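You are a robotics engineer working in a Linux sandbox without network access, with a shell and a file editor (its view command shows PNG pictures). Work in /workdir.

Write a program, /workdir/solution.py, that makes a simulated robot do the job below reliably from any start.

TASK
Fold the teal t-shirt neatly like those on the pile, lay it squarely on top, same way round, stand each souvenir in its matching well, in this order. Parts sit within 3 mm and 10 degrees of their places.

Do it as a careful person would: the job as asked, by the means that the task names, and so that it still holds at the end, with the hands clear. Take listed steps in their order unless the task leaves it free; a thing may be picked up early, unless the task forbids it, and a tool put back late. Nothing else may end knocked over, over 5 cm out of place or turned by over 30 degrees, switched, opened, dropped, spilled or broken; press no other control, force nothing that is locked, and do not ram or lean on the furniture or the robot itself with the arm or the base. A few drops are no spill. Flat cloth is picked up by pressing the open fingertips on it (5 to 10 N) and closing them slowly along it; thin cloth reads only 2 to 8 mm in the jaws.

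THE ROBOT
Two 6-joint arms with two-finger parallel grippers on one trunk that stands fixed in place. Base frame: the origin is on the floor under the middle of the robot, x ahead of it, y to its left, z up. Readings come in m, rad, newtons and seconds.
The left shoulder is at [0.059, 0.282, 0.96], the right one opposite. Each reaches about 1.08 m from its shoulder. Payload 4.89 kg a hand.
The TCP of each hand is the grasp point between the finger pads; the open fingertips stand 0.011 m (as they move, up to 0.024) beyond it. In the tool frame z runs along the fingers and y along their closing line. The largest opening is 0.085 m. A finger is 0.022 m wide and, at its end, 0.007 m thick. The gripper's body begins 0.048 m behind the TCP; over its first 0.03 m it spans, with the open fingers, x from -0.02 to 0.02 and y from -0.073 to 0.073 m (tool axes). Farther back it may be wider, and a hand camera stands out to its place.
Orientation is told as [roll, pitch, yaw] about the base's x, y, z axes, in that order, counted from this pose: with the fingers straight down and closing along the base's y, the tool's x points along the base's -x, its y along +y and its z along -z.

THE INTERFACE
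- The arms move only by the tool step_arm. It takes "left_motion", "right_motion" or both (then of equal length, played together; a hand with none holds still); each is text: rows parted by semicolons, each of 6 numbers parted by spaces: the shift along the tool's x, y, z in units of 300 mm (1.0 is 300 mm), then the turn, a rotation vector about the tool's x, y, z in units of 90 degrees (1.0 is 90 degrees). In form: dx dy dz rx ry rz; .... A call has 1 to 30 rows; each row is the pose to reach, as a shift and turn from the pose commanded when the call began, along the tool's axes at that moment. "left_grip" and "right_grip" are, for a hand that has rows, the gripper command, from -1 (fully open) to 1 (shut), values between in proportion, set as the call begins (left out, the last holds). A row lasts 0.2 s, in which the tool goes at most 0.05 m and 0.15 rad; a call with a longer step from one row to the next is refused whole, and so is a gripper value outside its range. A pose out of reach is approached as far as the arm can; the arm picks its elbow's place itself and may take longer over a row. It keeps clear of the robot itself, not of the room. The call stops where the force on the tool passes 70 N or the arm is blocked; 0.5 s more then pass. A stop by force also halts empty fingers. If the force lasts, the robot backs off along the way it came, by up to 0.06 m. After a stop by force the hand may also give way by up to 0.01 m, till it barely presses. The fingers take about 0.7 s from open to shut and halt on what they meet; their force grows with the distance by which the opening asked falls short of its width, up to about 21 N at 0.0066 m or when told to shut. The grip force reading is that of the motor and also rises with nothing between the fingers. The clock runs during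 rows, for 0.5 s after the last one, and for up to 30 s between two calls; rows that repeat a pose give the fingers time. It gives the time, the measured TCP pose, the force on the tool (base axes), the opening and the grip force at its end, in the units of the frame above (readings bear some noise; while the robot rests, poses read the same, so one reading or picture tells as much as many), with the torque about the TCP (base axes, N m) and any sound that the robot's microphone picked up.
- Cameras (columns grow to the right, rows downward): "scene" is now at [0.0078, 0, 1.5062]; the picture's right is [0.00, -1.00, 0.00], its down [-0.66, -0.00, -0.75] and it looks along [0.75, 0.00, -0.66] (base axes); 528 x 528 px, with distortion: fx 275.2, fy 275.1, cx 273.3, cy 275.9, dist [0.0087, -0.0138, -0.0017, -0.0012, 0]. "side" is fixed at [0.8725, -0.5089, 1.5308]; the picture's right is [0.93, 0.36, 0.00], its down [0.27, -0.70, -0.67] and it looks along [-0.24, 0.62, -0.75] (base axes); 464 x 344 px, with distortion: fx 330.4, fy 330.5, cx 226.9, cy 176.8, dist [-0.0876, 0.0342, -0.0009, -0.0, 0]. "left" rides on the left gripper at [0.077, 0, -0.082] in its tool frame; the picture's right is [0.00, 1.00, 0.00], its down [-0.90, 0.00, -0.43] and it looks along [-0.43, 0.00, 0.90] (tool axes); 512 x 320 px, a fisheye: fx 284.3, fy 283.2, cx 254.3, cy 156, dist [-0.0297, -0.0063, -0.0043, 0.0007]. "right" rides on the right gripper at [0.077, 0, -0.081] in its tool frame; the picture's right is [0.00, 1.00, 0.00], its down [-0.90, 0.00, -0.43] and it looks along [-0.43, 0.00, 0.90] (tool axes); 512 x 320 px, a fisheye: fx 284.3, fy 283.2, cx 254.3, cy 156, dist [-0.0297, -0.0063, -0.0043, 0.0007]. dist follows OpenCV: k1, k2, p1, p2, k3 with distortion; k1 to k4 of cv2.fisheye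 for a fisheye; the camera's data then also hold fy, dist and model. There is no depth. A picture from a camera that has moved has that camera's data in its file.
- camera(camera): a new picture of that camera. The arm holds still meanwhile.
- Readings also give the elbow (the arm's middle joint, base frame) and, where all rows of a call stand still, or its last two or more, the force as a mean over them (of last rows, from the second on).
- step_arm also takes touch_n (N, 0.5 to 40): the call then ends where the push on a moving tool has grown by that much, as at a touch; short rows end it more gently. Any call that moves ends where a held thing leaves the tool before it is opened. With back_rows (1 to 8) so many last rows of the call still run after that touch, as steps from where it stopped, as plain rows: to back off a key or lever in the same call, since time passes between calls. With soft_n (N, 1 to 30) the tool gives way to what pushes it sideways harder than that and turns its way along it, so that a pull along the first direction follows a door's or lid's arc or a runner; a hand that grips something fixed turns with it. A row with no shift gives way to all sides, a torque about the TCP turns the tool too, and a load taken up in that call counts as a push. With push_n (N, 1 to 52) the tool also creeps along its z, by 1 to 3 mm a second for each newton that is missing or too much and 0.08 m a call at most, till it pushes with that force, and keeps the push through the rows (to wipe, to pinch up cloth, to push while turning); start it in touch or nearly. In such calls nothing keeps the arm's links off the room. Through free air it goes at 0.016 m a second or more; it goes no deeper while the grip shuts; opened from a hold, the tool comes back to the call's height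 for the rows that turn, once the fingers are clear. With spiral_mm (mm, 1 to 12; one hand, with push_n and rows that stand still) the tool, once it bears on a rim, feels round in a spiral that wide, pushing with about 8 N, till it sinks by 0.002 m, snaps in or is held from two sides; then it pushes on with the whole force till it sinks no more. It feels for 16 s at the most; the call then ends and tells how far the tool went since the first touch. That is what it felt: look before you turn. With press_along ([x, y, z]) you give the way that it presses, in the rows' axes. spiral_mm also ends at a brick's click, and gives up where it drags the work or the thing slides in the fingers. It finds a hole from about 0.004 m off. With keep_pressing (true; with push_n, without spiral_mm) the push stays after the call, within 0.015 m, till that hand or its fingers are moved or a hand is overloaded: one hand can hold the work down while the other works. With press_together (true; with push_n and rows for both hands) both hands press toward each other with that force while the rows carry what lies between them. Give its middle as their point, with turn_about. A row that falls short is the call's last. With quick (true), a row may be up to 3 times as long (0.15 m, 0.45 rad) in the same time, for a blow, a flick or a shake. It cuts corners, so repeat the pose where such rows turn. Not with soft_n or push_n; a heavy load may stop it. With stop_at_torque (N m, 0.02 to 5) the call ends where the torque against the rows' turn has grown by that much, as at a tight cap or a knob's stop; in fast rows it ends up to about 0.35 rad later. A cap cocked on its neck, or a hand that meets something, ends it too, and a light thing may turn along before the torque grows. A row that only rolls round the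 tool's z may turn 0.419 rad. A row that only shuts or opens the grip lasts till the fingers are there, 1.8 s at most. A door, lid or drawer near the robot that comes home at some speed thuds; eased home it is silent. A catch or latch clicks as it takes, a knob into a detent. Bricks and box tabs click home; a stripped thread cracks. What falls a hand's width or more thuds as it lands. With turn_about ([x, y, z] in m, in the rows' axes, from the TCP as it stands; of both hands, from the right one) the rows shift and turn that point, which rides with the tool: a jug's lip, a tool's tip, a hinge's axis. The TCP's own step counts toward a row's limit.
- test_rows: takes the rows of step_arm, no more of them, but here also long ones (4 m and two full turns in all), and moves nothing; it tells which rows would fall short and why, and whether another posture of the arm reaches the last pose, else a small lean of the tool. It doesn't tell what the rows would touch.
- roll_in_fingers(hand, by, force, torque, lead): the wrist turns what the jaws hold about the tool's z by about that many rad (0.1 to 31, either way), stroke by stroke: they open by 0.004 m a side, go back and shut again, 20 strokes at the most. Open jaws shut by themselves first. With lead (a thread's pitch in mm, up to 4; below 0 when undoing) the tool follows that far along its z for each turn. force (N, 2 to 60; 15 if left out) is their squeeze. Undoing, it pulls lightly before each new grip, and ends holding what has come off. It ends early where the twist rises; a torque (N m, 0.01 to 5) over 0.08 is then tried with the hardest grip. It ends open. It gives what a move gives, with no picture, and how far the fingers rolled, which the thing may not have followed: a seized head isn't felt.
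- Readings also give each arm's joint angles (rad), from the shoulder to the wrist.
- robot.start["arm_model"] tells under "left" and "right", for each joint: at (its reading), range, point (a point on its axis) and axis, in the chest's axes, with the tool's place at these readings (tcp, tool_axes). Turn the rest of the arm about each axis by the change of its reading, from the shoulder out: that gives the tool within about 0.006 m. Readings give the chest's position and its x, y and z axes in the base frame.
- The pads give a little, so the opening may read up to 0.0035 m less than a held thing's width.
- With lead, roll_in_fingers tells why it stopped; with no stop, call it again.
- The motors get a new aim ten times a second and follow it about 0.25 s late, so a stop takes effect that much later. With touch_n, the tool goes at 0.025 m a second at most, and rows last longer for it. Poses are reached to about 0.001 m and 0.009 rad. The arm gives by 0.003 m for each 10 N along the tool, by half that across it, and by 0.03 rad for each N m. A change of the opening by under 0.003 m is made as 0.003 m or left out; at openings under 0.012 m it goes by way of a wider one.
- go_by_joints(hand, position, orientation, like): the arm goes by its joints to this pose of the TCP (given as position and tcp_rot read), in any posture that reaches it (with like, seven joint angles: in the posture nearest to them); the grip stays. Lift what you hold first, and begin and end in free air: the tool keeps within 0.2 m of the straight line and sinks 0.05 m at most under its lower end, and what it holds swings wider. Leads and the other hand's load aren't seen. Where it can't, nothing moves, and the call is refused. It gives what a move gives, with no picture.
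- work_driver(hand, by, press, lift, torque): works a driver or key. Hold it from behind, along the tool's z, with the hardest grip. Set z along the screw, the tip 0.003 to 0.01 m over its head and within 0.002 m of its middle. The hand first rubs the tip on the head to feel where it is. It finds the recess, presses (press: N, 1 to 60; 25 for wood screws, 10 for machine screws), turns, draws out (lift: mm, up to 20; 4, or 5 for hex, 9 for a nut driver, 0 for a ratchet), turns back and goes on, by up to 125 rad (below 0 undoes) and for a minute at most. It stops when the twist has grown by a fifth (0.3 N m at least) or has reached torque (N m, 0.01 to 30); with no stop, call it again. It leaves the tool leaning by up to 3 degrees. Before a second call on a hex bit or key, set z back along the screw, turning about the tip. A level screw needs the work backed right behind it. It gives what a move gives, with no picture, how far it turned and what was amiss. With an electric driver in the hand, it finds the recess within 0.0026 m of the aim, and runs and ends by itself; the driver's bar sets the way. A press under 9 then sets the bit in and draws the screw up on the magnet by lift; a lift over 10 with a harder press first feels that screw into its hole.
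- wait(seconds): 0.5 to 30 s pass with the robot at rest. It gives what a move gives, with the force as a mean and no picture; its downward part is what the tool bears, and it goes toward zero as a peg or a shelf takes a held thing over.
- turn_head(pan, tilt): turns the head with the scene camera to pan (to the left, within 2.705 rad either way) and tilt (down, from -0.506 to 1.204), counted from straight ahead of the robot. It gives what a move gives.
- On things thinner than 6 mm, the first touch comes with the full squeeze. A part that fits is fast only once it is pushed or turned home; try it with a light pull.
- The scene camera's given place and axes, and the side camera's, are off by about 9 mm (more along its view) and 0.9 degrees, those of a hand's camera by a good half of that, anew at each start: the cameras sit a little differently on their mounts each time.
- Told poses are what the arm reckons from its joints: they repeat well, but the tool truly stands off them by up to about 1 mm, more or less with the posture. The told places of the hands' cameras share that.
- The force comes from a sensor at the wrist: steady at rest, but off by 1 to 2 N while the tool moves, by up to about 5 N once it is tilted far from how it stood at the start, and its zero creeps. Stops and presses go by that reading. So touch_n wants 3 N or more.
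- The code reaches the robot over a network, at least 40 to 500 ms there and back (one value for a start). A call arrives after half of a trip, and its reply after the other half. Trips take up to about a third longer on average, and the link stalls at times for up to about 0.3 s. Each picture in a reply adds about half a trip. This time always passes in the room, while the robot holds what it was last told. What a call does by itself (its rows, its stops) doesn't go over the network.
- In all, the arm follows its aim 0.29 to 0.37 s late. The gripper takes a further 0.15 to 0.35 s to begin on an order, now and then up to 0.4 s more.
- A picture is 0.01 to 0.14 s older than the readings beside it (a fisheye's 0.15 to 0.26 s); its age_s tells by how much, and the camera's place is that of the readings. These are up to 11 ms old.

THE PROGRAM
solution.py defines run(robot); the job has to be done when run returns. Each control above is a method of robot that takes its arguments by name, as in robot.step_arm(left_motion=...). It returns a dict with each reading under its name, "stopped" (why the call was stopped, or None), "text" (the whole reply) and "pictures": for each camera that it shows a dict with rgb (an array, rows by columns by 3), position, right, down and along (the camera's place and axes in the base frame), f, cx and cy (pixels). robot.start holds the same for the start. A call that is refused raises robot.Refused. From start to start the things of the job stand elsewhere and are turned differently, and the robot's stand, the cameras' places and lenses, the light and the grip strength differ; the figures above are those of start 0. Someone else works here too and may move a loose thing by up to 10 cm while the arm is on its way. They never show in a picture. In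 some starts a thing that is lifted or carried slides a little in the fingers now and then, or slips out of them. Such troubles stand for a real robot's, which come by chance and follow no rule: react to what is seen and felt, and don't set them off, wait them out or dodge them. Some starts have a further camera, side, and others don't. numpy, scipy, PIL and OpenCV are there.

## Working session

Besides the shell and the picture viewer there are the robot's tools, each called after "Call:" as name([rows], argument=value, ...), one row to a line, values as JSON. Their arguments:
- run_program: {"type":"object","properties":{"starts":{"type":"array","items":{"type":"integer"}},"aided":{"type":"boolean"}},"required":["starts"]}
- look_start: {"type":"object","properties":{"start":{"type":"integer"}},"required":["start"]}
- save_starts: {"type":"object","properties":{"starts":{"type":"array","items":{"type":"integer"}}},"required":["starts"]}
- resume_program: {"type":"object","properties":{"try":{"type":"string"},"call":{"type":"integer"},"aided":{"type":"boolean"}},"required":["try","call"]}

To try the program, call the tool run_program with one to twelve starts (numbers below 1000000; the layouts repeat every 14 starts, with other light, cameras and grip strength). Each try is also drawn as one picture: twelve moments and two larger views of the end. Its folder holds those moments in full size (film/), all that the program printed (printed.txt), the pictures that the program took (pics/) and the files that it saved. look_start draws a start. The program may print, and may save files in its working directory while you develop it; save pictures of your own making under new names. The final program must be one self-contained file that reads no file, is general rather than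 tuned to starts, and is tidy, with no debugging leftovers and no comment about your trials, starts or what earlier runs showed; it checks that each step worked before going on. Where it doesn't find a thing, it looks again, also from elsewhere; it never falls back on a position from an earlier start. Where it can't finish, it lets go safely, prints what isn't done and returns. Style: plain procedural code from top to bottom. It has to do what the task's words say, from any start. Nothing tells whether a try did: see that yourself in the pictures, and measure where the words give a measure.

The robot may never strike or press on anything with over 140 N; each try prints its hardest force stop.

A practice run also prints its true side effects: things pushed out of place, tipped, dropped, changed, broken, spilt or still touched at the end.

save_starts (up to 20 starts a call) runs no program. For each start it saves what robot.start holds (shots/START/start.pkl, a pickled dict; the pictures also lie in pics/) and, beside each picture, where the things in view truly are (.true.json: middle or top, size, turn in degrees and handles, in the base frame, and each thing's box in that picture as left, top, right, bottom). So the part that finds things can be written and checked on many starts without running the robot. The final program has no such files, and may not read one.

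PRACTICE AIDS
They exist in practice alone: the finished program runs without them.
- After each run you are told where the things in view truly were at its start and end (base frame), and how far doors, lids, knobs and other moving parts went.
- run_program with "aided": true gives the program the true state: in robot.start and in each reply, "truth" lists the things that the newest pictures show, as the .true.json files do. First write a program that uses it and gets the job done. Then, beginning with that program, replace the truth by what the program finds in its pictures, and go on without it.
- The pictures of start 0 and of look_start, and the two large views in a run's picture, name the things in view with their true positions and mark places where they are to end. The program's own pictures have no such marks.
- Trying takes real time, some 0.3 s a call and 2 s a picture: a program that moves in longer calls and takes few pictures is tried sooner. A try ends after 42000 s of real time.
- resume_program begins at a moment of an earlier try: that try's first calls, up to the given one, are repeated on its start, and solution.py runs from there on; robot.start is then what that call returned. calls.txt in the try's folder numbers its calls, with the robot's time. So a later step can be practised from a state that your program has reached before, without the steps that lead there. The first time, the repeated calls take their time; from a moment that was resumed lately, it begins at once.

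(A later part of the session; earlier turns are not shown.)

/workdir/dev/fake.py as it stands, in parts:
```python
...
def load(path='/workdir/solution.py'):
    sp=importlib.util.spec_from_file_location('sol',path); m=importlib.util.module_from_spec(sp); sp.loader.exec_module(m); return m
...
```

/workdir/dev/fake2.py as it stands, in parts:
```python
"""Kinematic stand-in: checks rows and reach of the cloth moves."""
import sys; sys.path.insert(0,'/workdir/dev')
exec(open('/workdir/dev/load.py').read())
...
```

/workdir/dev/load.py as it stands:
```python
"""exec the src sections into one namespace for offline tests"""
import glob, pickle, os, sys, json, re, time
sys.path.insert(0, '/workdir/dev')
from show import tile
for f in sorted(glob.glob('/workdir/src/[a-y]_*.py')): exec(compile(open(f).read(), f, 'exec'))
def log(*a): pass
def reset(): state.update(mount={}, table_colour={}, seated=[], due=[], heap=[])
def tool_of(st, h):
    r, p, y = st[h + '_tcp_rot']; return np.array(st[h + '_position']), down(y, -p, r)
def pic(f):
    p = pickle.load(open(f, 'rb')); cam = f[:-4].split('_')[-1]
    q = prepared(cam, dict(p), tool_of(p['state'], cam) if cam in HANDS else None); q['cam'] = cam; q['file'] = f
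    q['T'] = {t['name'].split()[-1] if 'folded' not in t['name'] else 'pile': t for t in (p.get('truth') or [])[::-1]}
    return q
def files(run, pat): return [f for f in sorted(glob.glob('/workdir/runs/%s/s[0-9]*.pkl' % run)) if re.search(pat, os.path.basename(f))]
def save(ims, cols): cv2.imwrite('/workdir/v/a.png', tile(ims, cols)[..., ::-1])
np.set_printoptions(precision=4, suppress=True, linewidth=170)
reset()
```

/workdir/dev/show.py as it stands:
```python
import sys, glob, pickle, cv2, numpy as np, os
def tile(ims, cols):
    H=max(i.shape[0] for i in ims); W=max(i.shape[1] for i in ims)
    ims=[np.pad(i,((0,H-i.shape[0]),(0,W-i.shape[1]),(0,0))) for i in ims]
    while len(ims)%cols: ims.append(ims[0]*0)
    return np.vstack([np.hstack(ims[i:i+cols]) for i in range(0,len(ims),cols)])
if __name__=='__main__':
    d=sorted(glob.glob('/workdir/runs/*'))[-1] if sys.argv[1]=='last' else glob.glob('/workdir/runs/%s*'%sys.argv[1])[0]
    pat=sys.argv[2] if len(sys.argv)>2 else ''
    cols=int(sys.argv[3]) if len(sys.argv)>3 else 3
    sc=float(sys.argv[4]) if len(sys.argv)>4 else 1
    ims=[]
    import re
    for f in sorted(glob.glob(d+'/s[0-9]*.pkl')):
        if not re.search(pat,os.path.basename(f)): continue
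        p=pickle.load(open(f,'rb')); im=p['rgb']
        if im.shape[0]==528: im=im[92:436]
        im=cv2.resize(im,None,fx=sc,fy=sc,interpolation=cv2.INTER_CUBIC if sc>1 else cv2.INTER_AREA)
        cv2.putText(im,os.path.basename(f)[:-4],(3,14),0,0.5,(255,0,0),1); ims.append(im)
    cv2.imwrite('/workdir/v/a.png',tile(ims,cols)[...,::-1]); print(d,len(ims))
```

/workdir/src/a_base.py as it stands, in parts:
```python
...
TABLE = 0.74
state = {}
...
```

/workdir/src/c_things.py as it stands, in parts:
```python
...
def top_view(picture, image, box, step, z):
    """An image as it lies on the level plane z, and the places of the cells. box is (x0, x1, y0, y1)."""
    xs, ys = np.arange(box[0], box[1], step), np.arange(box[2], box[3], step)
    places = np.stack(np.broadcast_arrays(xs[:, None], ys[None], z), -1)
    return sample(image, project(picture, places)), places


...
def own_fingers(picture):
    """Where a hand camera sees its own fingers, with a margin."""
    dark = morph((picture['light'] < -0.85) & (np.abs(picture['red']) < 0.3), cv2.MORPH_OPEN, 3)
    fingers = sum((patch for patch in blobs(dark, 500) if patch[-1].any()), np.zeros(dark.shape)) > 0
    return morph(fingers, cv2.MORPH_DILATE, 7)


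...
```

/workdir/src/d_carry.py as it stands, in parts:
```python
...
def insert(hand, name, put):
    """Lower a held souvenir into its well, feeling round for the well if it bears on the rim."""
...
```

Call:
run_program(starts=[0,1,2,3,4,5,6,7,8,9,10,11], aided=true)

```text
start 0: the program ran to its end; ended at 449 s after 218 calls; force stops 0; side effects: none; picture: runs/013_start0/film.png
truly, at the start (base frame, m): teal t-shirt middle [0.744, -0.255, 0.766], its own corners (two of the hem, then the upper outer ends) [[0.692, -0.284, 0.746], [0.713, -0.235, 0.742], [0.758, -0.288, 0.741], [0.727, -0.11, 0.747]], the middle of its top edge [0.78, -0.213, 0.742], 20% lying open; souvenir stand middle [0.896, 0.136, 0.747], turned -163.0 degrees; white souvenir pawn middle [0.691, 0.142, 0.762], turned -91.0 degrees; yellow souvenir cube middle [0.836, 0.264, 0.752], turned 6.0 degrees; red souvenir house middle [0.809, 0.013, 0.758], turned -1.0 degrees; purple souvenir tower middle [0.677, 0.294, 0.767], turned 101.0 degrees; orange souvenir vase middle [0.708, -0.007, 0.763], turned 61.0 degrees
truly, at the end (base frame, m): teal t-shirt middle [0.835, -0.011, 0.763], its own corners (two of the hem, then the upper outer ends) [[0.841, 0.112, 0.773], [0.876, 0.063, 0.772], [0.882, -0.128, 0.748], [0.757, -0.11, 0.753]], the middle of its top edge [0.782, -0.1, 0.778], 21% lying open; souvenir stand middle [0.93, 0.357, 0.747], turned -163.0 degrees; white souvenir pawn middle [0.615, 0.456, 0.762], turned -91.0 degrees; yellow souvenir cube middle [0.615, 0.395, 0.752], turned 2.0 degrees; red souvenir house middle [0.615, 0.336, 0.758], turned 2.0 degrees; purple souvenir tower middle [0.677, 0.294, 0.767], turned 101.0 degrees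; orange souvenir vase middle [0.675, 0.366, 0.763], turned 61.0 degrees; folded teal t-shirt middle [0.893, -0.502, 0.771], turned -120.0 degrees; folded teal t-shirt middle [0.898, -0.509, 0.75], turned -122.0 degrees
print shows
diag1 the shirt stays tangled

start 1: the program ran to its end; ended at 394 s after 208 calls; force stops 0; side effects: none; picture: runs/013_start1/film.png
truly, at the start (base frame, m): teal t-shirt middle [0.861, -0.228, 0.766], its own corners (two of the hem, then the upper outer ends) [[0.818, -0.27, 0.746], [0.825, -0.217, 0.742], [0.882, -0.255, 0.741], [0.804, -0.094, 0.747]], the middle of its top edge [0.883, -0.177, 0.742], 20% lying open; souvenir stand middle [0.885, 0.235, 0.747], turned -54.0 degrees; white souvenir pawn middle [0.821, 0.095, 0.762], turned 174.0 degrees; yellow souvenir cube middle [0.729, 0.234, 0.752], turned 75.0 degrees; red souvenir house middle [1.028, -0.001, 0.758], turned 112.0 degrees; purple souvenir tower middle [0.764, -0.145, 0.767], turned 67.0 degrees; orange souvenir vase middle [0.749, -0.033, 0.763], turned 11.0 degrees
truly, at the end (base frame, m): teal t-shirt middle [0.843, 0.017, 0.759], its own corners (two of the hem, then the upper outer ends) [[0.749, 0.0, 0.755], [0.833, 0.182, 0.742], [0.852, 0.164, 0.761], [0.798, -0.122, 0.742]], the middle of its top edge [0.734, 0.006, 0.751], 31% lying open; souvenir stand middle [0.93, 0.357, 0.747], turned -54.0 degrees; white souvenir pawn middle [0.735, 0.38, 0.762], turned 174.0 degrees; yellow souvenir cube middle [0.674, 0.395, 0.752], turned 74.0 degrees; red souvenir house middle [0.66, 0.335, 0.758], turned 149.0 degrees; purple souvenir tower middle [0.676, 0.455, 0.767], turned 80.0 degrees; orange souvenir vase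 middle [0.72, 0.321, 0.763], turned 12.0 degrees
diag0 the shirt stays tangled
diag1 cannot pinch the shirt

start 2: the program ran to its end; ended at 391 s after 213 calls; force stops 0; side effects: od pile was pushed out of place; od tee is still touched; picture: runs/013_start2/film.png
truly, at the start (base frame, m): teal t-shirt middle [0.873, -0.325, 0.766], its own corners (two of the hem, then the upper outer ends) [[0.825, -0.36, 0.746], [0.84, -0.308, 0.742], [0.891, -0.355, 0.741], [0.838, -0.183, 0.747]], the middle of its top edge [0.904, -0.278, 0.742], 20% lying open; souvenir stand middle [0.934, 0.164, 0.747], turned -143.0 degrees; white souvenir pawn middle [0.77, -0.024, 0.762], turned -117.0 degrees; yellow souvenir cube middle [0.857, -0.127, 0.752], turned 142.0 degrees; red souvenir house middle [0.676, 0.246, 0.758], turned -102.0 degrees; purple souvenir tower middle [0.791, 0.022, 0.767], turned -4.0 degrees; orange souvenir vase middle [0.773, 0.111, 0.763], turned -160.0 degrees
truly, at the end (base frame, m): teal t-shirt middle [0.789, -0.276, 0.827], its own corners (two of the hem, then the upper outer ends) [[0.779, -0.209, 0.833], [0.848, -0.367, 0.81], [0.781, -0.291, 0.79], [0.871, -0.173, 0.744]], the middle of its top edge [0.783, -0.199, 0.783], 20% lying open; souvenir stand middle [0.93, 0.355, 0.747], turned -142.0 degrees; white souvenir pawn middle [0.621, 0.456, 0.762], turned -117.0 degrees; yellow souvenir cube middle [0.606, 0.396, 0.752], turned 150.0 degrees; red souvenir house middle [0.59, 0.335, 0.758], turned -102.0 degrees; purple souvenir tower middle [0.679, 0.395, 0.767], turned -1.0 degrees; orange souvenir vase middle [0.651, 0.336, 0.763], turned -160.0 degrees; folded teal t-shirt middle [0.718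, -0.295, 0.771], turned -75.0 degrees; folded teal t-shirt middle [0.732, -0.295, 0.75], turned -77.0 degrees
FAILED lay Setback('the arms were held up')

start 3: the program ran to its end; ended at 342 s after 216 calls; force stops 0; side effects: none; picture: runs/013_start3/film.png
truly, at the start (base frame, m): teal t-shirt middle [0.753, -0.377, 0.766], its own corners (two of the hem, then the upper outer ends) [[0.693, -0.38, 0.746], [0.734, -0.345, 0.742], [0.75, -0.412, 0.741], [0.801, -0.239, 0.747]], the middle of its top edge [0.804, -0.355, 0.742], 20% lying open; souvenir stand middle [0.933, 0.16, 0.747], turned -130.0 degrees; white souvenir pawn middle [0.686, 0.164, 0.762], turned -30.0 degrees; yellow souvenir cube middle [0.819, -0.02, 0.752], turned 137.0 degrees; red souvenir house middle [0.707, 0.067, 0.758], turned -5.0 degrees; purple souvenir tower middle [0.745, 0.243, 0.767], turned 96.0 degrees; orange souvenir vase middle [0.723, -0.155, 0.763], turned -95.0 degrees
truly, at the end (base frame, m): teal t-shirt middle [0.913, -0.039, 0.752], its own corners (two of the hem, then the upper outer ends) [[0.716, -0.009, 0.755], [0.719, -0.104, 0.756], [0.877, -0.144, 0.747], [0.984, 0.012, 0.745]], the middle of its top edge [1.008, -0.095, 0.766], 46% lying open; souvenir stand middle [0.929, 0.356, 0.747], turned -129.0 degrees; white souvenir pawn middle [0.671, 0.38, 0.762], turned -30.0 degrees; yellow souvenir cube middle [0.596, 0.395, 0.752], turned 146.0 degrees; red souvenir house middle [0.596, 0.334, 0.758], turned -6.0 degrees; purple souvenir tower middle [0.642, 0.44, 0.767], turned 90.0 degrees; orange souvenir vase middle [0.657, 0.319, 0.763], turned -95.0 degrees
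diag0 the arms were held up
FAILED half Setback('the shirt is out of reach')

start 4: the program ran to its end; ended at 234 s after 161 calls; force stops 0; side effects: none; picture: runs/013_start4/film.png
truly, at the start (base frame, m): teal t-shirt middle [0.742, -0.218, 0.766], its own corners (two of the hem, then the upper outer ends) [[0.685, -0.236, 0.746], [0.716, -0.192, 0.742], [0.748, -0.253, 0.741], [0.755, -0.073, 0.747]], the middle of its top edge [0.786, -0.184, 0.742], 20% lying open; souvenir stand middle [0.774, 0.062, 0.747], turned 11.0 degrees; white souvenir pawn middle [0.856, 0.294, 0.762], turned 96.0 degrees; yellow souvenir cube middle [0.687, 0.196, 0.752], turned -104.0 degrees; red souvenir house middle [0.925, 0.181, 0.758], turned -4.0 degrees; purple souvenir tower middle [0.923, -0.034, 0.767], turned -161.0 degrees; orange souvenir vase middle [0.614, 0.033, 0.763], turned 38.0 degrees
truly, at the end (base frame, m): teal t-shirt middle [0.828, -0.039, 0.765], its own corners (two of the hem, then the upper outer ends) [[0.847, -0.228, 0.742], [0.861, -0.1, 0.777], [0.81, -0.139, 0.757], [0.819, -0.119, 0.741]], the middle of its top edge [0.754, 0.058, 0.742], 22% lying open; souvenir stand middle [0.928, 0.355, 0.747], turned 11.0 degrees; white souvenir pawn middle [0.651, 0.395, 0.762], turned 96.0 degrees; yellow souvenir cube middle [0.591, 0.397, 0.752], turned -99.0 degrees; red souvenir house middle [0.592, 0.336, 0.758], turned -4.0 degrees; purple souvenir tower middle [0.591, 0.456, 0.767], turned -157.0 degrees; orange souvenir vase middle [0.651, 0.336, 0.763], turned 38.0 degrees
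print shows
diag1 the arms were held up

start 5: the program ran to its end; ended at 303 s after 190 calls; force stops 0; side effects: none; picture: runs/013_start5/film.png
truly, at the start (base frame, m): teal t-shirt middle [0.836, -0.254, 0.766], its own corners (two of the hem, then the upper outer ends) [[0.779, -0.273, 0.746], [0.809, -0.228, 0.742], [0.843, -0.288, 0.741], [0.846, -0.109, 0.747]], the middle of its top edge [0.879, -0.219, 0.742], 21% lying open; souvenir stand middle [0.927, 0.188, 0.747], turned -145.0 degrees; white souvenir pawn middle [0.689, 0.013, 0.762], turned -130.0 degrees; yellow souvenir cube middle [0.709, 0.223, 0.752], turned 115.0 degrees; red souvenir house middle [0.786, 0.151, 0.758], turned -64.0 degrees; purple souvenir tower middle [0.72, 0.13, 0.767], turned -17.0 degrees; orange souvenir vase middle [0.65, 0.092, 0.763], turned 89.0 degrees
truly, at the end (base frame, m): teal t-shirt middle [0.917, -0.025, 0.748], its own corners (two of the hem, then the upper outer ends) [[0.784, 0.006, 0.759], [0.981, 0.265, 0.755], [0.706, 0.062, 0.743], [0.986, -0.285, 0.761]], the middle of its top edge [0.844, -0.179, 0.742], 54% lying open; souvenir stand middle [0.929, 0.356, 0.747], turned -145.0 degrees; white souvenir pawn middle [0.671, 0.425, 0.762], turned -129.0 degrees; yellow souvenir cube middle [0.611, 0.411, 0.752], turned 118.0 degrees; red souvenir house middle [0.612, 0.335, 0.758], turned -64.0 degrees; purple souvenir tower middle [0.612, 0.485, 0.767], turned -14.0 degrees; orange souvenir vase middle [0.672, 0.351, 0.763], turned 89.0 degrees
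hem0 the hem does not show
diag1 cannot pinch the shirt

start 6: the program ran to its end; ended at 371 s after 227 calls; force stops 0; side effects: none; picture: runs/013_start6/film.png
truly, at the start (base frame, m): teal t-shirt middle [0.754, -0.257, 0.766], its own corners (two of the hem, then the upper outer ends) [[0.713, -0.301, 0.746], [0.719, -0.247, 0.742], [0.777, -0.284, 0.741], [0.695, -0.124, 0.747]], the middle of its top edge [0.776, -0.206, 0.742], 20% lying open; souvenir stand middle [0.897, 0.117, 0.747], turned 65.0 degrees; white souvenir pawn middle [0.736, 0.244, 0.762], turned -51.0 degrees; yellow souvenir cube middle [0.808, 0.228, 0.752], turned 91.0 degrees; red souvenir house middle [0.641, 0.013, 0.758], turned -78.0 degrees; purple souvenir tower middle [0.657, 0.287, 0.767], turned -132.0 degrees; orange souvenir vase middle [0.642, 0.14, 0.763], turned 129.0 degrees
truly, at the end (base frame, m): teal t-shirt middle [0.821, 0.015, 0.757], its own corners (two of the hem, then the upper outer ends) [[0.752, -0.161, 0.752], [0.787, -0.121, 0.75], [0.713, -0.002, 0.75], [0.883, 0.04, 0.754]], the middle of its top edge [0.849, 0.142, 0.763], 33% lying open; souvenir stand middle [0.929, 0.354, 0.747], turned 66.0 degrees; white souvenir pawn middle [0.675, 0.396, 0.762], turned -48.0 degrees; yellow souvenir cube middle [0.615, 0.411, 0.752], turned 91.0 degrees; red souvenir house middle [0.615, 0.335, 0.758], turned -76.0 degrees; purple souvenir tower middle [0.616, 0.471, 0.767], turned -122.0 degrees; orange souvenir vase middle [0.676, 0.336, 0.763], turned 129.0 degrees; folded teal t-shirt middle [0.84, -0.519, 0.771], turned -115.0 degrees; folded teal t-shirt middle [0.846, -0.525, 0.75], turned -118.0 degrees
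hem0 the hem does not show
diag1 the shirt stays tangled

start 7: the program ran to its end; ended at 296 s after 196 calls; force stops 0; side effects: none; picture: runs/013_start7/film.png
truly, at the start (base frame, m): teal t-shirt middle [0.835, -0.301, 0.766], its own corners (two of the hem, then the upper outer ends) [[0.785, -0.334, 0.746], [0.802, -0.283, 0.742], [0.851, -0.332, 0.741], [0.805, -0.158, 0.747]], the middle of its top edge [0.867, -0.255, 0.742], 20% lying open; souvenir stand middle [0.894, 0.064, 0.747], turned 99.0 degrees; white souvenir pawn middle [0.864, -0.193, 0.762], turned -167.0 degrees; yellow souvenir cube middle [0.727, 0.041, 0.752], turned 64.0 degrees; red souvenir house middle [0.684, 0.149, 0.758], turned -83.0 degrees; purple souvenir tower middle [0.738, 0.204, 0.767], turned 44.0 degrees; orange souvenir vase middle [0.753, -0.107, 0.763], turned -84.0 degrees
truly, at the end (base frame, m): teal t-shirt middle [0.846, 0.05, 0.754], its own corners (two of the hem, then the upper outer ends) [[0.81, -0.158, 0.742], [0.761, -0.035, 0.761], [0.837, 0.207, 0.772], [0.848, -0.035, 0.741]], the middle of its top edge [0.971, 0.112, 0.742], 36% lying open; souvenir stand middle [0.929, 0.354, 0.747], turned 99.0 degrees; white souvenir pawn middle [0.722, 0.306, 0.762], turned -167.0 degrees; yellow souvenir cube middle [0.619, 0.394, 0.752], turned 71.0 degrees; red souvenir house middle [0.617, 0.334, 0.758], turned -84.0 degrees; purple souvenir tower middle [0.677, 0.336, 0.767], turned 41.0 degrees; orange souvenir vase middle [0.693, 0.41, 0.763], turned -84.0 degrees
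diag0 the shirt stays tangled
diag1 cannot pinch the shirt

start 8: the program ran to its end; ended at 265 s after 169 calls; force stops 0; side effects: none; picture: runs/013_start8/film.png
truly, at the start (base frame, m): teal t-shirt middle [0.85, -0.216, 0.766], its own corners (two of the hem, then the upper outer ends) [[0.805, -0.255, 0.746], [0.815, -0.202, 0.742], [0.87, -0.245, 0.741], [0.803, -0.078, 0.747]], the middle of its top edge [0.876, -0.167, 0.742], 20% lying open; souvenir stand middle [0.823, 0.086, 0.747], turned -4.0 degrees; white souvenir pawn middle [0.82, 0.266, 0.762], turned 59.0 degrees; yellow souvenir cube middle [0.883, 0.304, 0.752], turned 54.0 degrees; red souvenir house middle [0.711, 0.308, 0.758], turned -83.0 degrees; purple souvenir tower middle [0.64, 0.168, 0.767], turned 102.0 degrees; orange souvenir vase middle [0.636, 0.23, 0.763], turned 82.0 degrees; folded teal t-shirt middle [0.745, -0.529, 0.771], turned -77.0 degrees; folded teal t-shirt middle [0.758, -0.528, 0.75], turned -80.0 degrees
truly, at the end (base frame, m): teal t-shirt middle [0.84, 0.025, 0.759], its own corners (two of the hem, then the upper outer ends) [[0.742, -0.102, 0.742], [0.772, -0.139, 0.754], [0.797, 0.004, 0.758], [0.83, 0.043, 0.756]], the middle of its top edge [0.84, 0.153, 0.771], 27% lying open; souvenir stand middle [0.929, 0.354, 0.747], turned -4.0 degrees; white souvenir pawn middle [0.651, 0.32, 0.762], turned 59.0 degrees; yellow souvenir cube middle [0.591, 0.335, 0.752], turned 54.0 degrees; red souvenir house middle [0.711, 0.308, 0.758], turned -83.0 degrees; purple souvenir tower middle [0.591, 0.456, 0.767], turned 90.0 degrees; orange souvenir vase middle [0.605, 0.396, 0.763], turned 82.0 degrees; folded teal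 t-shirt middle [0.745, -0.529, 0.771], turned -77.0 degrees; folded teal t-shirt middle [0.758, -0.528, 0.75], turned -80.0 degrees
diag0 the arms were held up
diag1 the shirt stays tangled

start 9: the program ran to its end; ended at 306 s after 177 calls; force stops 0; side effects: none; picture: runs/013_start9/film.png
truly, at the start (base frame, m): teal t-shirt middle [0.826, -0.127, 0.766], its own corners (two of the hem, then the upper outer ends) [[0.766, -0.125, 0.746], [0.81, -0.094, 0.742], [0.821, -0.162, 0.741], [0.886, 0.006, 0.747]], the middle of its top edge [0.879, -0.109, 0.742], 20% lying open; souvenir stand middle [0.845, 0.183, 0.747], turned -108.0 degrees; white souvenir pawn middle [0.733, 0.337, 0.762], turned -16.0 degrees; yellow souvenir cube middle [0.638, 0.005, 0.752], turned -35.0 degrees; red souvenir house middle [0.721, 0.276, 0.758], turned -120.0 degrees; purple souvenir tower middle [0.63, 0.242, 0.767], turned 35.0 degrees; orange souvenir vase middle [0.826, 0.339, 0.763], turned -170.0 degrees; folded teal t-shirt middle [0.854, -0.488, 0.771], turned -58.0 degrees
truly, at the end (base frame, m): teal t-shirt middle [0.975, -0.005, 0.75], its own corners (two of the hem, then the upper outer ends) [[0.967, 0.283, 0.756], [0.83, 0.067, 0.742], [1.021, -0.25, 0.751], [0.95, -0.058, 0.765]], the middle of its top edge [0.862, -0.147, 0.742], 42% lying open; souvenir stand middle [0.929, 0.356, 0.747], turned -108.0 degrees; white souvenir pawn middle [0.733, 0.337, 0.762], turned -16.0 degrees; yellow souvenir cube middle [0.614, 0.335, 0.752], turned -33.0 degrees; red souvenir house middle [0.614, 0.456, 0.758], turned -119.0 degrees; purple souvenir tower middle [0.66, 0.304, 0.767], turned 33.0 degrees; orange souvenir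 vase middle [0.63, 0.395, 0.763], turned -170.0 degrees
diag0 the arms were held up
hem1 the hem does not show

start 10: the program ran to its end; ended at 256 s after 176 calls; force stops 0; side effects: none; picture: runs/013_start10/film.png
truly, at the start (base frame, m): teal t-shirt middle [0.825, -0.372, 0.766], its own corners (two of the hem, then the upper outer ends) [[0.767, -0.389, 0.746], [0.799, -0.345, 0.742], [0.83, -0.407, 0.741], [0.841, -0.227, 0.747]], the middle of its top edge [0.869, -0.339, 0.742], 20% lying open; souvenir stand middle [0.869, 0.124, 0.747], turned 100.0 degrees; white souvenir pawn middle [0.857, -0.002, 0.762], turned -74.0 degrees; yellow souvenir cube middle [0.611, -0.056, 0.752], turned 96.0 degrees; red souvenir house middle [0.747, 0.219, 0.758], turned 76.0 degrees; purple souvenir tower middle [0.666, 0.046, 0.767], turned 58.0 degrees; orange souvenir vase middle [0.637, 0.136, 0.763], turned 144.0 degrees
truly, at the end (base frame, m): teal t-shirt middle [0.901, -0.007, 0.747], its own corners (two of the hem, then the upper outer ends) [[0.768, -0.048, 0.749], [0.985, -0.301, 0.75], [0.687, -0.118, 0.743], [0.975, 0.264, 0.757]], the middle of its top edge [0.804, 0.144, 0.742], 59% lying open; souvenir stand middle [0.93, 0.353, 0.747], turned 100.0 degrees; white souvenir pawn middle [0.606, 0.452, 0.762], turned -75.0 degrees; yellow souvenir cube middle [0.621, 0.392, 0.752], turned 93.0 degrees; red souvenir house middle [0.607, 0.334, 0.758], turned 74.0 degrees; purple souvenir tower middle [0.681, 0.394, 0.767], turned 60.0 degrees; orange souvenir vase middle [0.666, 0.333, 0.763], turned 144.0 degrees
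hem0 the hem does not show
diag1 cannot pinch the shirt

start 11: the program ran to its end; ended at 405 s after 255 calls; force stops 0; side effects: od pile was pushed out of place; od tee is still touched; picture: runs/013_start11/film.png
truly, at the start (base frame, m): teal t-shirt middle [0.748, -0.418, 0.766], its own corners (two of the hem, then the upper outer ends) [[0.689, -0.425, 0.746], [0.727, -0.387, 0.742], [0.749, -0.453, 0.741], [0.787, -0.277, 0.747]], the middle of its top edge [0.798, -0.392, 0.742], 21% lying open; souvenir stand middle [0.858, -0.077, 0.747], turned 115.0 degrees; white souvenir pawn middle [0.664, 0.009, 0.762], turned -45.0 degrees; yellow souvenir cube middle [1.024, 0.005, 0.752], turned -155.0 degrees; red souvenir house middle [0.732, -0.113, 0.758], turned -95.0 degrees; purple souvenir tower middle [0.612, -0.113, 0.767], turned -46.0 degrees; orange souvenir vase middle [0.806, 0.099, 0.763], turned 23.0 degrees; folded teal t-shirt middle [0.812, -0.707, 0.771], turned -77.0 degrees
truly, at the end (base frame, m): teal t-shirt middle [0.669, -0.03, 0.899], its own corners (two of the hem, then the upper outer ends) [[0.711, 0.089, 0.865], [0.678, -0.09, 0.895], [0.615, -0.189, 0.742], [0.723, 0.1, 0.862]], the middle of its top edge [0.654, 0.024, 0.745], 15% lying open; souvenir stand middle [0.93, 0.353, 0.747], turned 115.0 degrees; white souvenir pawn middle [0.723, 0.319, 0.762], turned -44.0 degrees; yellow souvenir cube middle [0.665, 0.335, 0.752], turned -114.0 degrees; red souvenir house middle [0.604, 0.335, 0.758], turned -96.0 degrees; purple souvenir tower middle [0.767, 0.38, 0.767], turned -45.0 degrees; orange souvenir vase middle [0.708, 0.38, 0.763], turned 23.0 degrees; folded teal t-shirt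 middle [0.726, -0.292, 0.771], turned -77.0 degrees; folded teal t-shirt middle [0.74, -0.292, 0.75], turned -80.0 degrees
FAILED lay Setback('the arms were held up')
```

```bash
cd /workdir; awk '/== diag0/{f=1} f' runs/013_start5/log.txt | sed 's/np.float64//g; s/array//g' | cut -c1-260 | head -70
```

```text
[113.8|244] == diag0
[120.1|260] corner right [0.836, -0.11, 0.0] [0.8357, -0.1013, 0.0] [-0.1608, -0.987, 0.0]
[120.1|260]   nearest corner 3 [0.0103, -0.0077, 0.747]
[122.1|281] press {'right': (3.4)} {'right': (0.0)}
[123.3|305] press {'right': (3.8)} {'right': (-1.4)}
[124.5|332] press {'right': (6.7)} {'right': (-2.7)}
[131.3|556]    !! False  []
[131.3|556] closed {'right': (0.0036, (10.0))}
[132.3|591] lifted {'right': 0.0036}
[140.4|843]   view hang {'centre': [0.767, -0.299, 1.049], 'top_z': 1.371, 'own_corners': [[0.776, -0.317, 0.962], [0.762, -0.265, 0.802], [0.801, -0.341, 0.837], [0.788, -0.288, 1.366]], 'lies_open': 0.14, 'neck': [0.836, -0.267, 1.083]}
[155.8|1352]   view rope {'centre': [0.788, -0.031, 0.756], 'top_z': 0.795, 'own_corners': [[0.829, -0.097, 0.747], [0.763, -0.186, 0.742], [0.817, -0.214, 0.741], [0.84, 0.253, 0.75]], 'lies_open': 0.37, 'neck': [0.843, 0.005, 0.762]}
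[155.8|1352] rope 0.486 {'left': (([0.833, 0.256, 0.   ]), ([-0.21407973, -0.97681619,  0.        ])), 'right': (([ 0.833, -0.23 ,  0.   ]), ([-0.3206833 ,  0.94718648,  0.        ]))}
[160.5|1369] corner right [0.833, -0.23, 0.0] [0.857, -0.243, 0.0] [-0.3207, 0.9472, 0.0]
[160.5|1369]   nearest corner 2 [-0.04, 0.029, 0.741]
[163.6|1530] press {'right': (15.3)} {'right': (0.0)}
[164.8|1609] press {'right': (9.8)} {'right': (2.7)}
[171.5|2039] closed {'right': (0.0048, (17.2))}
[172.6|2081]    !! False  []
[172.6|2081] lifted {'right': 0.0048}
[181.1|2401]   view hang {'centre': [0.766, -0.297, 1.081], 'top_z': 1.373, 'own_corners': [[0.795, -0.284, 0.839], [0.824, -0.333, 1.018], [0.784, -0.28, 1.338], [0.682, -0.31, 0.855]], 'lies_open': 0.09, 'neck': [0.806, -0.234, 1.087]}
[196.4|2719]   view rope {'centre': [0.792, -0.008, 0.754], 'top_z': 0.779, 'own_corners': [[0.801, -0.229, 0.742], [0.856, -0.006, 0.75], [0.833, 0.234, 0.741], [0.714, -0.235, 0.743]], 'lies_open': 0.36, 'neck': [0.768, 0.028, 0.742]}
[196.4|2719] rope 0.5121 {'left': (([0.826, 0.26 , 0.   ]), ([-0.16526524, -0.98624916,  0.        ])), 'right': (([ 0.725, -0.242,  0.   ]), ([0.33311593, 0.94288588, 0.        ]))}
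[200.3|2731] corner left [0.826, 0.26, 0.0] [0.8232, 0.2612, 0.0] [-0.1653, -0.9862, 0.0]
[200.3|2731]   nearest corner 2 [0.0098, -0.0272, 0.741]
[200.3|2734] corner right [0.725, -0.242, 0.0] [0.7227, -0.2413, 0.0] [0.3331, 0.9429, 0.0]
[200.3|2734]   nearest corner 3 [-0.0087, 0.0063, 0.743]
[202.5|2772] press {'left': (6.7), 'right': (3.0)} {'left': (0.0), 'right': (0.0)}
[203.7|2814] press {'left': (6.2), 'right': (5.5)} {'left': (-0.3), 'right': (-1.6)}
[210.5|3130] closed {'left': (0.0048, (11.7)), 'right': (0.0043, (11.7))}
[211.5|3191] lifted {'left': 0.0048, 'right': 0.0043}
[214.5|3391] before taut 0.4721 [-0.4, 0.2, -0.3] [0.3, 0.5, -0.7]
[216.5|3485]    !! False stopped in row 7 (left hand): the force on the tool changed by as much as was asked; the c []
[216.5|3485] taut 0.5128 [0.1, -1.7, -0.1] [0.4, 2.6, -0.4] 0.0048 0.0043
[216.5|3502]   view taut {'centre': [0.79, 0.0, 1.036], 'top_z': 1.149, 'own_corners': [[0.793, -0.155, 0.803], [0.809, 0.179, 0.828], [0.786, 0.229, 1.121], [0.772, -0.288, 1.116]], 'lies_open': 0.13, 'neck': [0.77, -0.019, 1.038]}
[216.5|3502] == sleeves0
[223.1|3775] diagonal {'left': (-0.3436538956566619), 'right': (-0.354967604155647)}
[223.1|3775]   nearest corner 2 [0.006, -0.0094, -0.001]
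[223.1|3775]   nearest corner 3 [-0.008, -0.0126, 0.001]
[231.0|4066] corner left [0.657, 0.174, 0.0] [0.657, 0.175, 0.0] [0.5983, -0.8012, 0.0]
[231.0|4066]   nearest corner 1 [-0.001, 0.006, 0.748]
[233.1|4133] press {'left': (5.5)} {'left': (0.0)}
[239.9|4360] closed {'left': (0.0041, (9.5))}
[240.9|4394] lifted {'left': 0.0041}
[244.1|4499] before taut 0.45 [-0.1, 0.5, -0.4] [0.2, 0.5, -0.4]
[246.9|4582] taut 0.55 [-0.3, -0.9, -0.1] [0.7, 2.1, -0.7] 0.0041 0.0043
[246.9|4592]   view taut {'centre': [0.798, -0.028, 1.05], 'top_z': 1.161, 'own_corners': [[0.756, 0.011, 0.936], [0.775, 0.26, 1.144], [0.804, 0.073, 0.831], [0.77, -0.306, 1.138]], 'lies_open': 0.18, 'neck': [0.826, -0.171, 0.963]}
[246.9|4592] == hem0
[259.5|4802] hem 0.2395 {'left': (([0.70955556, 0.07244444, 0.        ]), ([ 0.81495027, -0.57953089,  0.        ])), 'right': (([ 0.79457143, -0.15142857,  0.        ]), ([0.64120272, 0.76737153, 0.        ]))}
[259.5|4804]   view sleeves {'centre': [0.917, -0.025, 0.748], 'top_z': 0.771, 'own_corners': [[0.784, 0.006, 0.759], [0.981, 0.265, 0.755], [0.706, 0.062, 0.743], [0.986, -0.285, 0.761]], 'lies_open': 0.54, 'neck': [0.844, -0.179, 0.742]}
[259.5|4804] SETBACK the hem does not show
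[259.5|4805]   view setback {'centre': [0.917, -0.025, 0.748], 'top_z': 0.771, 'own_corners': [[0.784, 0.006, 0.759], [0.981, 0.265, 0.755], [0.706, 0.062, 0.743], [0.986, -0.285, 0.761]], 'lies_open': 0.54, 'neck': [0.844, -0.179, 0.742]}
[263.1|4813] == diag1
[267.4|4825]    !! False  ['right hand out of reach, approached as far as the arm can: row 7 (row 7: the arm would meet the other arm; short by 0.035 m and 0.209 rad)']
[267.4|4827] corner right [0.7116, 0.0724, 0.0] [0.7086, 0.0748, 0.0] [0.7996, -0.6006, 0.0]
[267.4|4827]   nearest corner 2 [-0.0026, -0.0128, 0.743]
[268.6|4829]    !! False  ['right hand out of reach, approached as far as the arm can: row 1 (row 1: the arm would meet the other arm; short by 0.019 m and 0.07 rad)']
[268.6|4829] press {'right': (0.6)} {'right': (175.2)}
[270.0|4831] press {'right': (-0.1)} {'right': (172.8)}
[271.2|4833] press {'right': (0.0)} {'right': (170.1)}
[272.4|4835] press {'right': (0.1)} {'right': (167.5)}
[273.6|4837]    !! False  []
[276.2|4842] closed {'right': (0.0, (-0.2))}
[277.2|4844] lifted {'right': 0.0}
[278.9|4846]    !! False  ['right hand out of reach, approached as far as the arm can: row 1 (row 1: the arm would meet the other arm; short by 0.04 m and 0.209 rad)']
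[278.9|4848] corner right [0.7086, 0.0748, 0.0] [0.7086, 0.0738, 0.0] [0.7996, -0.6006, 0.0]
[278.9|4848]   nearest corner 2 [-0.0026, -0.0118, 0.743]
[280.1|4849]    !! False  ['right hand out of reach, approached as far as the arm can: row 1 (row 1: the arm would meet the other arm; short by 0.018 m and 0.07 rad)']
[280.1|4849] press {'right': (0.2)} {'right': (187.4)}
[281.3|4851] press {'right': (0.2)} {'right': (184.9)}
[282.5|4853] press {'right': (0.2)} {'right': (182.3)}
```

```bash
cd /workdir && cat > dev/first.py <<'E'
"""first.py RUNS 'pat1,pat2' COLS SCALE [crop] [nth]: the first picture matching each pattern per start"""
import sys,glob,pickle,re,os; sys.path.insert(0,'/workdir/dev')
import cv2,numpy as np; from show import tile
ims=[]; sc=float(sys.argv[4]); crop=eval(sys.argv[5]) if len(sys.argv)>5 else (92,436,0,528); nth=int(sys.argv[6]) if len(sys.argv)>6 else 0
for r in sys.argv[1].split(','):
  for d in sorted(glob.glob('/workdir/runs/%s'%r),key=lambda d:(d.split('_start')[0],int(d.split('start')[-1]))):
    for pat in sys.argv[2].split(','):
        fs=[f for f in sorted(glob.glob(d+'/s[0-9]*.pkl')) if re.search(pat,os.path.basename(f))]
        if len(fs)<=max(nth,0): ims.append(np.zeros((8,8,3),np.uint8)); continue
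        f=fs[nth]; im=pickle.load(open(f,'rb'))['rgb']
        if im.shape[0]==528: im=im[crop[0]:crop[1],crop[2]:crop[3]]
        im=cv2.resize(im,None,fx=sc,fy=sc,interpolation=cv2.INTER_CUBIC if sc>1 else cv2.INTER_AREA)
        cv2.putText(im,d.split('start')[-1]+' '+os.path.basename(f)[1:-4],(3,12),0,0.42,(255,0,0),1); ims.append(im)
cv2.imwrite('/workdir/v/a.png',tile(ims,int(sys.argv[3]))[...,::-1]); print(len(ims))
E
python3 dev/first.py '013_start*' 'diag0-hang_scene,diag0-rope_scene,diag0-taut_scene' 6 0.95 '(140,370,130,420)'
```

```text
36
```

View /workdir/v/a.png

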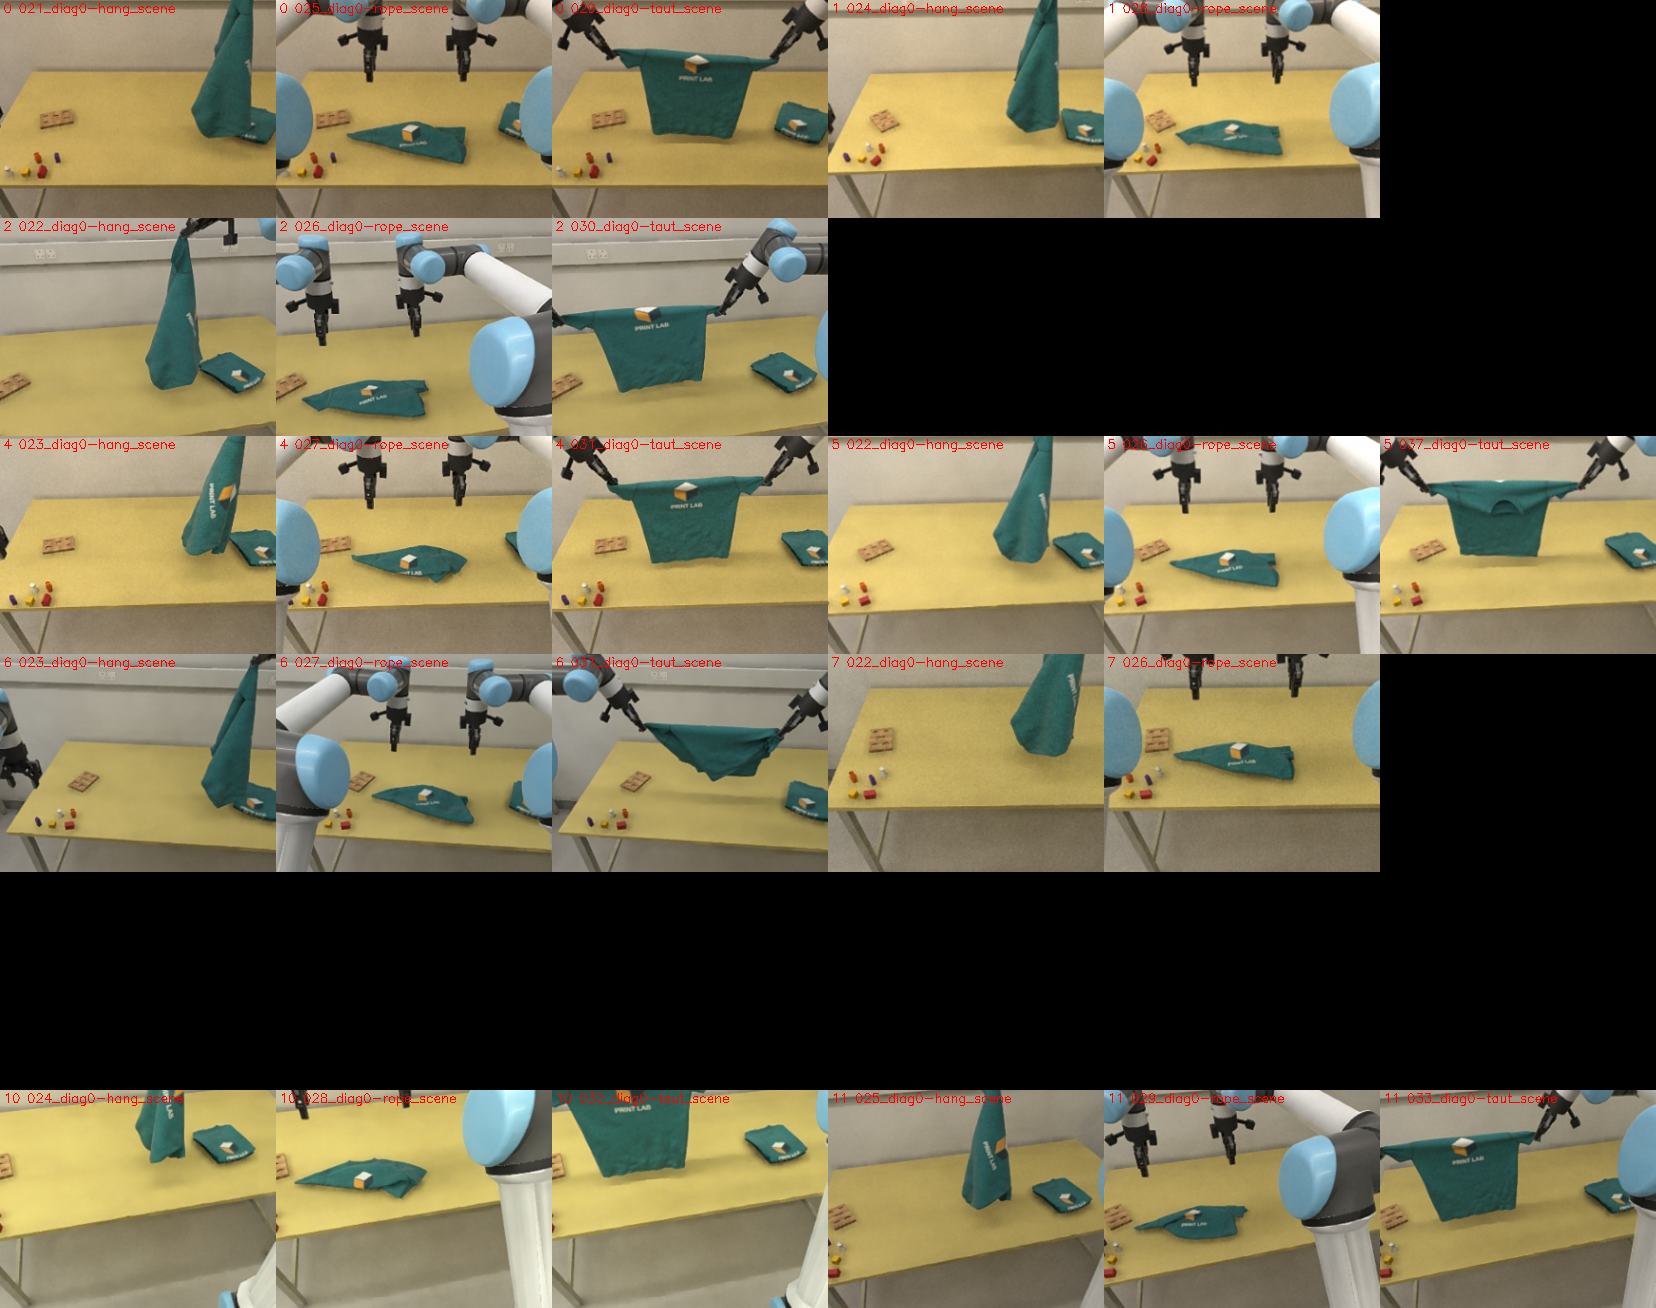

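```bash
cd /workdir && for s in 3 8 9 4; do echo "## $s"; grep -B3 'SETBACK the arms' runs/013_start$s/log.txt | sed 's/np.float64//g; s/array//g' | cut -c1-250; done; for s in 2 11; do echo "## $s"; grep -B4 'Traceback' runs/013_start$s/log.txt | cut -c1-250; done; grep -n "" runs/013_start5/calls.txt | sed -n '88,104p' | cut -c1-200; grep -h "pinched\|down" runs/006_start3/log.txt | head -6 | cut -c1-150
```

```text
## 3
[129.9|469] closed {'right': (0.0036, (12.2))}
[130.9|509] lifted {'right': 0.0036}
[138.5|757]    !! False  []
[138.5|757] SETBACK the arms were held up
## 8
[103.9|352] closed {'right': (0.0035, (10.8))}
[104.8|381] lifted {'right': 0.0035}
[112.4|647]    !! False  []
[112.4|647] SETBACK the arms were held up
## 9
[115.7|394] closed {'right': (0.004, (10.6))}
[116.8|431] lifted {'right': 0.0035}
[124.2|659]    !! False  []
[124.2|659] SETBACK the arms were held up
## 4
[215.4|3930] == diag1
[222.3|4134]   view hang {'centre': [0.8, -0.277, 1.091], 'top_z': 1.383, 'own_corners': [[0.821, -0.283, 0.836], [0.854, -0.301, 1.014], [0.771, -0.297, 1.35], [0.811, -0.217, 0.88]], 'lies_open': 0.09, 'neck': [0.743, -0.315, 1.12]}
[227.1|4268]    !! False  []
[227.1|4268] SETBACK the arms were held up
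## 2
[377.0|6312] lifted {'left': 0.0067, 'right': 0.0027}
[381.5|6423]   view packet {'centre': [0.657, -0.045, 0.883], 'top_z': 1.041, 'own_corners': [[0.67, 0.041, 0.911], [0.698, -0.147, 0.884], [0.701, -0.17, 0.748], [0.71, 0.085, 0.783]], 'lies_open': 0.16, 'neck': [0.635, -0.013, 0.745]}
[387.1|6548]   view over {'centre': [0.832, -0.261, 0.91], 'top_z': 1.06, 'own_corners': [[0.845, -0.183, 0.944], [0.914, -0.348, 0.913], [0.781, -0.291, 0.791], [0.881, -0.163, 0.803]], 'lies_open': 0.19, 'neck': [0.783, -0.198, 0.783]}
[391.1|6613]    !! False  []
[391.1|6613] Traceback (most recent call last):
## 11
[400.3|6664]    !! False  []
[400.3|6664] closed {'left': (0.0045, np.float64(15.3)), 'right': (0.0047, np.float64(17.2))}
[401.9|6695] lifted {'left': 0.004, 'right': 0.0025}
[405.3|6776]    !! False  []
[405.3|6776] Traceback (most recent call last):
88:88 140.9 s camera
89:89 146.5 s step_arm
90:90 149.2 s step_arm
91:91 150.4 s step_arm
92:92 153.0 s step_arm
93:93 155.8 s step_arm
94:94 155.9 s camera
95:95 156.2 s camera
96:96 156.4 s camera
97:97 156.7 s camera
98:98 160.5 s step_arm
99:99 160.6 s camera
100:100 163.6 s step_arm
101:101 164.8 s step_arm
102:102 171.5 s step_arm
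103:103 172.6 s step_arm
104:104 175.1 s step_arm
[89.1] down real=234 l p=[0.6, 0.351, 1.0] F=[0.3, -0.2, -0.4] w=0.0419 gf=0.0 r p=[0.768, -0.336, 0.78] F=[0.2, -0.2, 2.7] w=0.0604 gf=0.5
[146.9] down real=2182 l p=[0.892, 0.227, 0.781] F=[-1.1, -0.3, -0.1] w=0.0023 gf=34.3 r p=[0.649, -0.166, 0.763] F=[0.3, -0.3, 6.3] w=0.0452 gf=0.6
[149.5] pinched pos real=2277 l p=[0.892, 0.227, 0.781] F=[-1.3, -0.3, 0.1] w=0.0023 gf=33.5 r p=[0.65, -0.166, 0.766] F=[1.4, 0.9, 10.3] w=0.0023 gf=
[174.0] down real=2708 l p=[0.695, 0.155, 0.764] F=[0.1, -0.4, 4.3] w=0.0455 gf=0.6 r p=[0.665, -0.154, 0.764] F=[-0.2, 0.4, 4.9] w=0.0452 gf=1.0
[177.6] pinched pos real=2783 l p=[0.696, 0.154, 0.767] F=[1.1, -2.3, 9.5] w=0.0026 gf=33.9 r p=[0.667, -0.154, 0.766] F=[0.5, 2.6, 8.4] w=0.0040 gf=3
```

```bash
cd /workdir && cat >> dev/load.py <<'E'
def fused(ps, box, step=0.002, z=TABLE + 0.003):
    """colour top view from the best picture per place; x up, y left"""
    best = out = None
    for p in ps:
        ch = [top_view(p, p['rgb'][..., c], box, step, z) for c in range(3)]; places = ch[0][1]
        im = np.stack([c[0] for c in ch], -1)
        w = top_view(p, ~own_fingers(p) * 1.0, box, step, z)[0] ** 4 / np.linalg.norm(places - p['position'], axis=-1)
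        if best is None: best, out = w, im
        else: out = np.where((w > best)[..., None], im, out); best = np.maximum(best, w)
    return np.ascontiguousarray(np.clip(out[::-1, ::-1] * 1.15, 0, 255).astype(np.uint8))
def px(p, box, step=0.002): return int((box[3] - p[1]) / step), int((box[1] - p[0]) / step)
def looks(run, pat):
    """pairs of pictures taken by look_at_cloth"""
    fs = files(run, pat + '_(left|right)'); out = []
    for a, b in zip(fs, fs[1:]):
        if a.endswith('left.pkl') and b.endswith('right.pkl') and int(os.path.basename(b)[1:4]) == int(os.path.basename(a)[1:4]) + 1:
            if pickle.load(open(a, 'rb'))['state']['left_position'][2] > 1.0: out.append((a, b))
    return out
def load_look(pair):
    reset(); ps = []
    for f in pair:
        state['mount'] = pickle.load(open(f, 'rb'))['mount']; ps.append(pic(f))
    return ps
def drawn(ps, box, step=0.002, label=''):
    im = fused(ps, box, step); T = ps[-1]['T'].get('t-shirt') or ps[0]['T'].get('t-shirt')
    if T and 'own_corners' in T:
        for i, c in enumerate(T['own_corners'] + [T['neck']]): cv2.putText(im, '0123n'[i], tuple(np.array(px(c, box, step)) + (-4, 4)), 0, 0.4, (255, 0, 255), 1)
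    cv2.putText(im, label or ps[0]['file'].split('start')[-1][:-9], (3, 12), 0, 0.42, (255, 0, 0), 1)
    return im
E
cat > dev/looks.py <<'E'
"""looks.py RUNS PATTERN BOX STEP COLS [slice]"""
exec(open('/workdir/dev/load.py').read())
box=eval(sys.argv[3]); step=float(sys.argv[4]); ims=[]
for r in sys.argv[1].split(','):
    for d in sorted(glob.glob('/workdir/runs/'+r),key=lambda d:(d.split('_start')[0],int(d.split('start')[-1]))):
        L=looks(os.path.basename(d),sys.argv[2])
        if len(sys.argv)>6: L=eval('L['+sys.argv[6]+']')
        for pair in L: ims.append(drawn(load_look(pair),box,step))
save(ims,int(sys.argv[5])); print(len(ims))
E
python3 dev/looks.py '013_start*' 'diag.' '(0.62,0.98,-0.36,0.32)' 0.0025 6
```

```text
52
```

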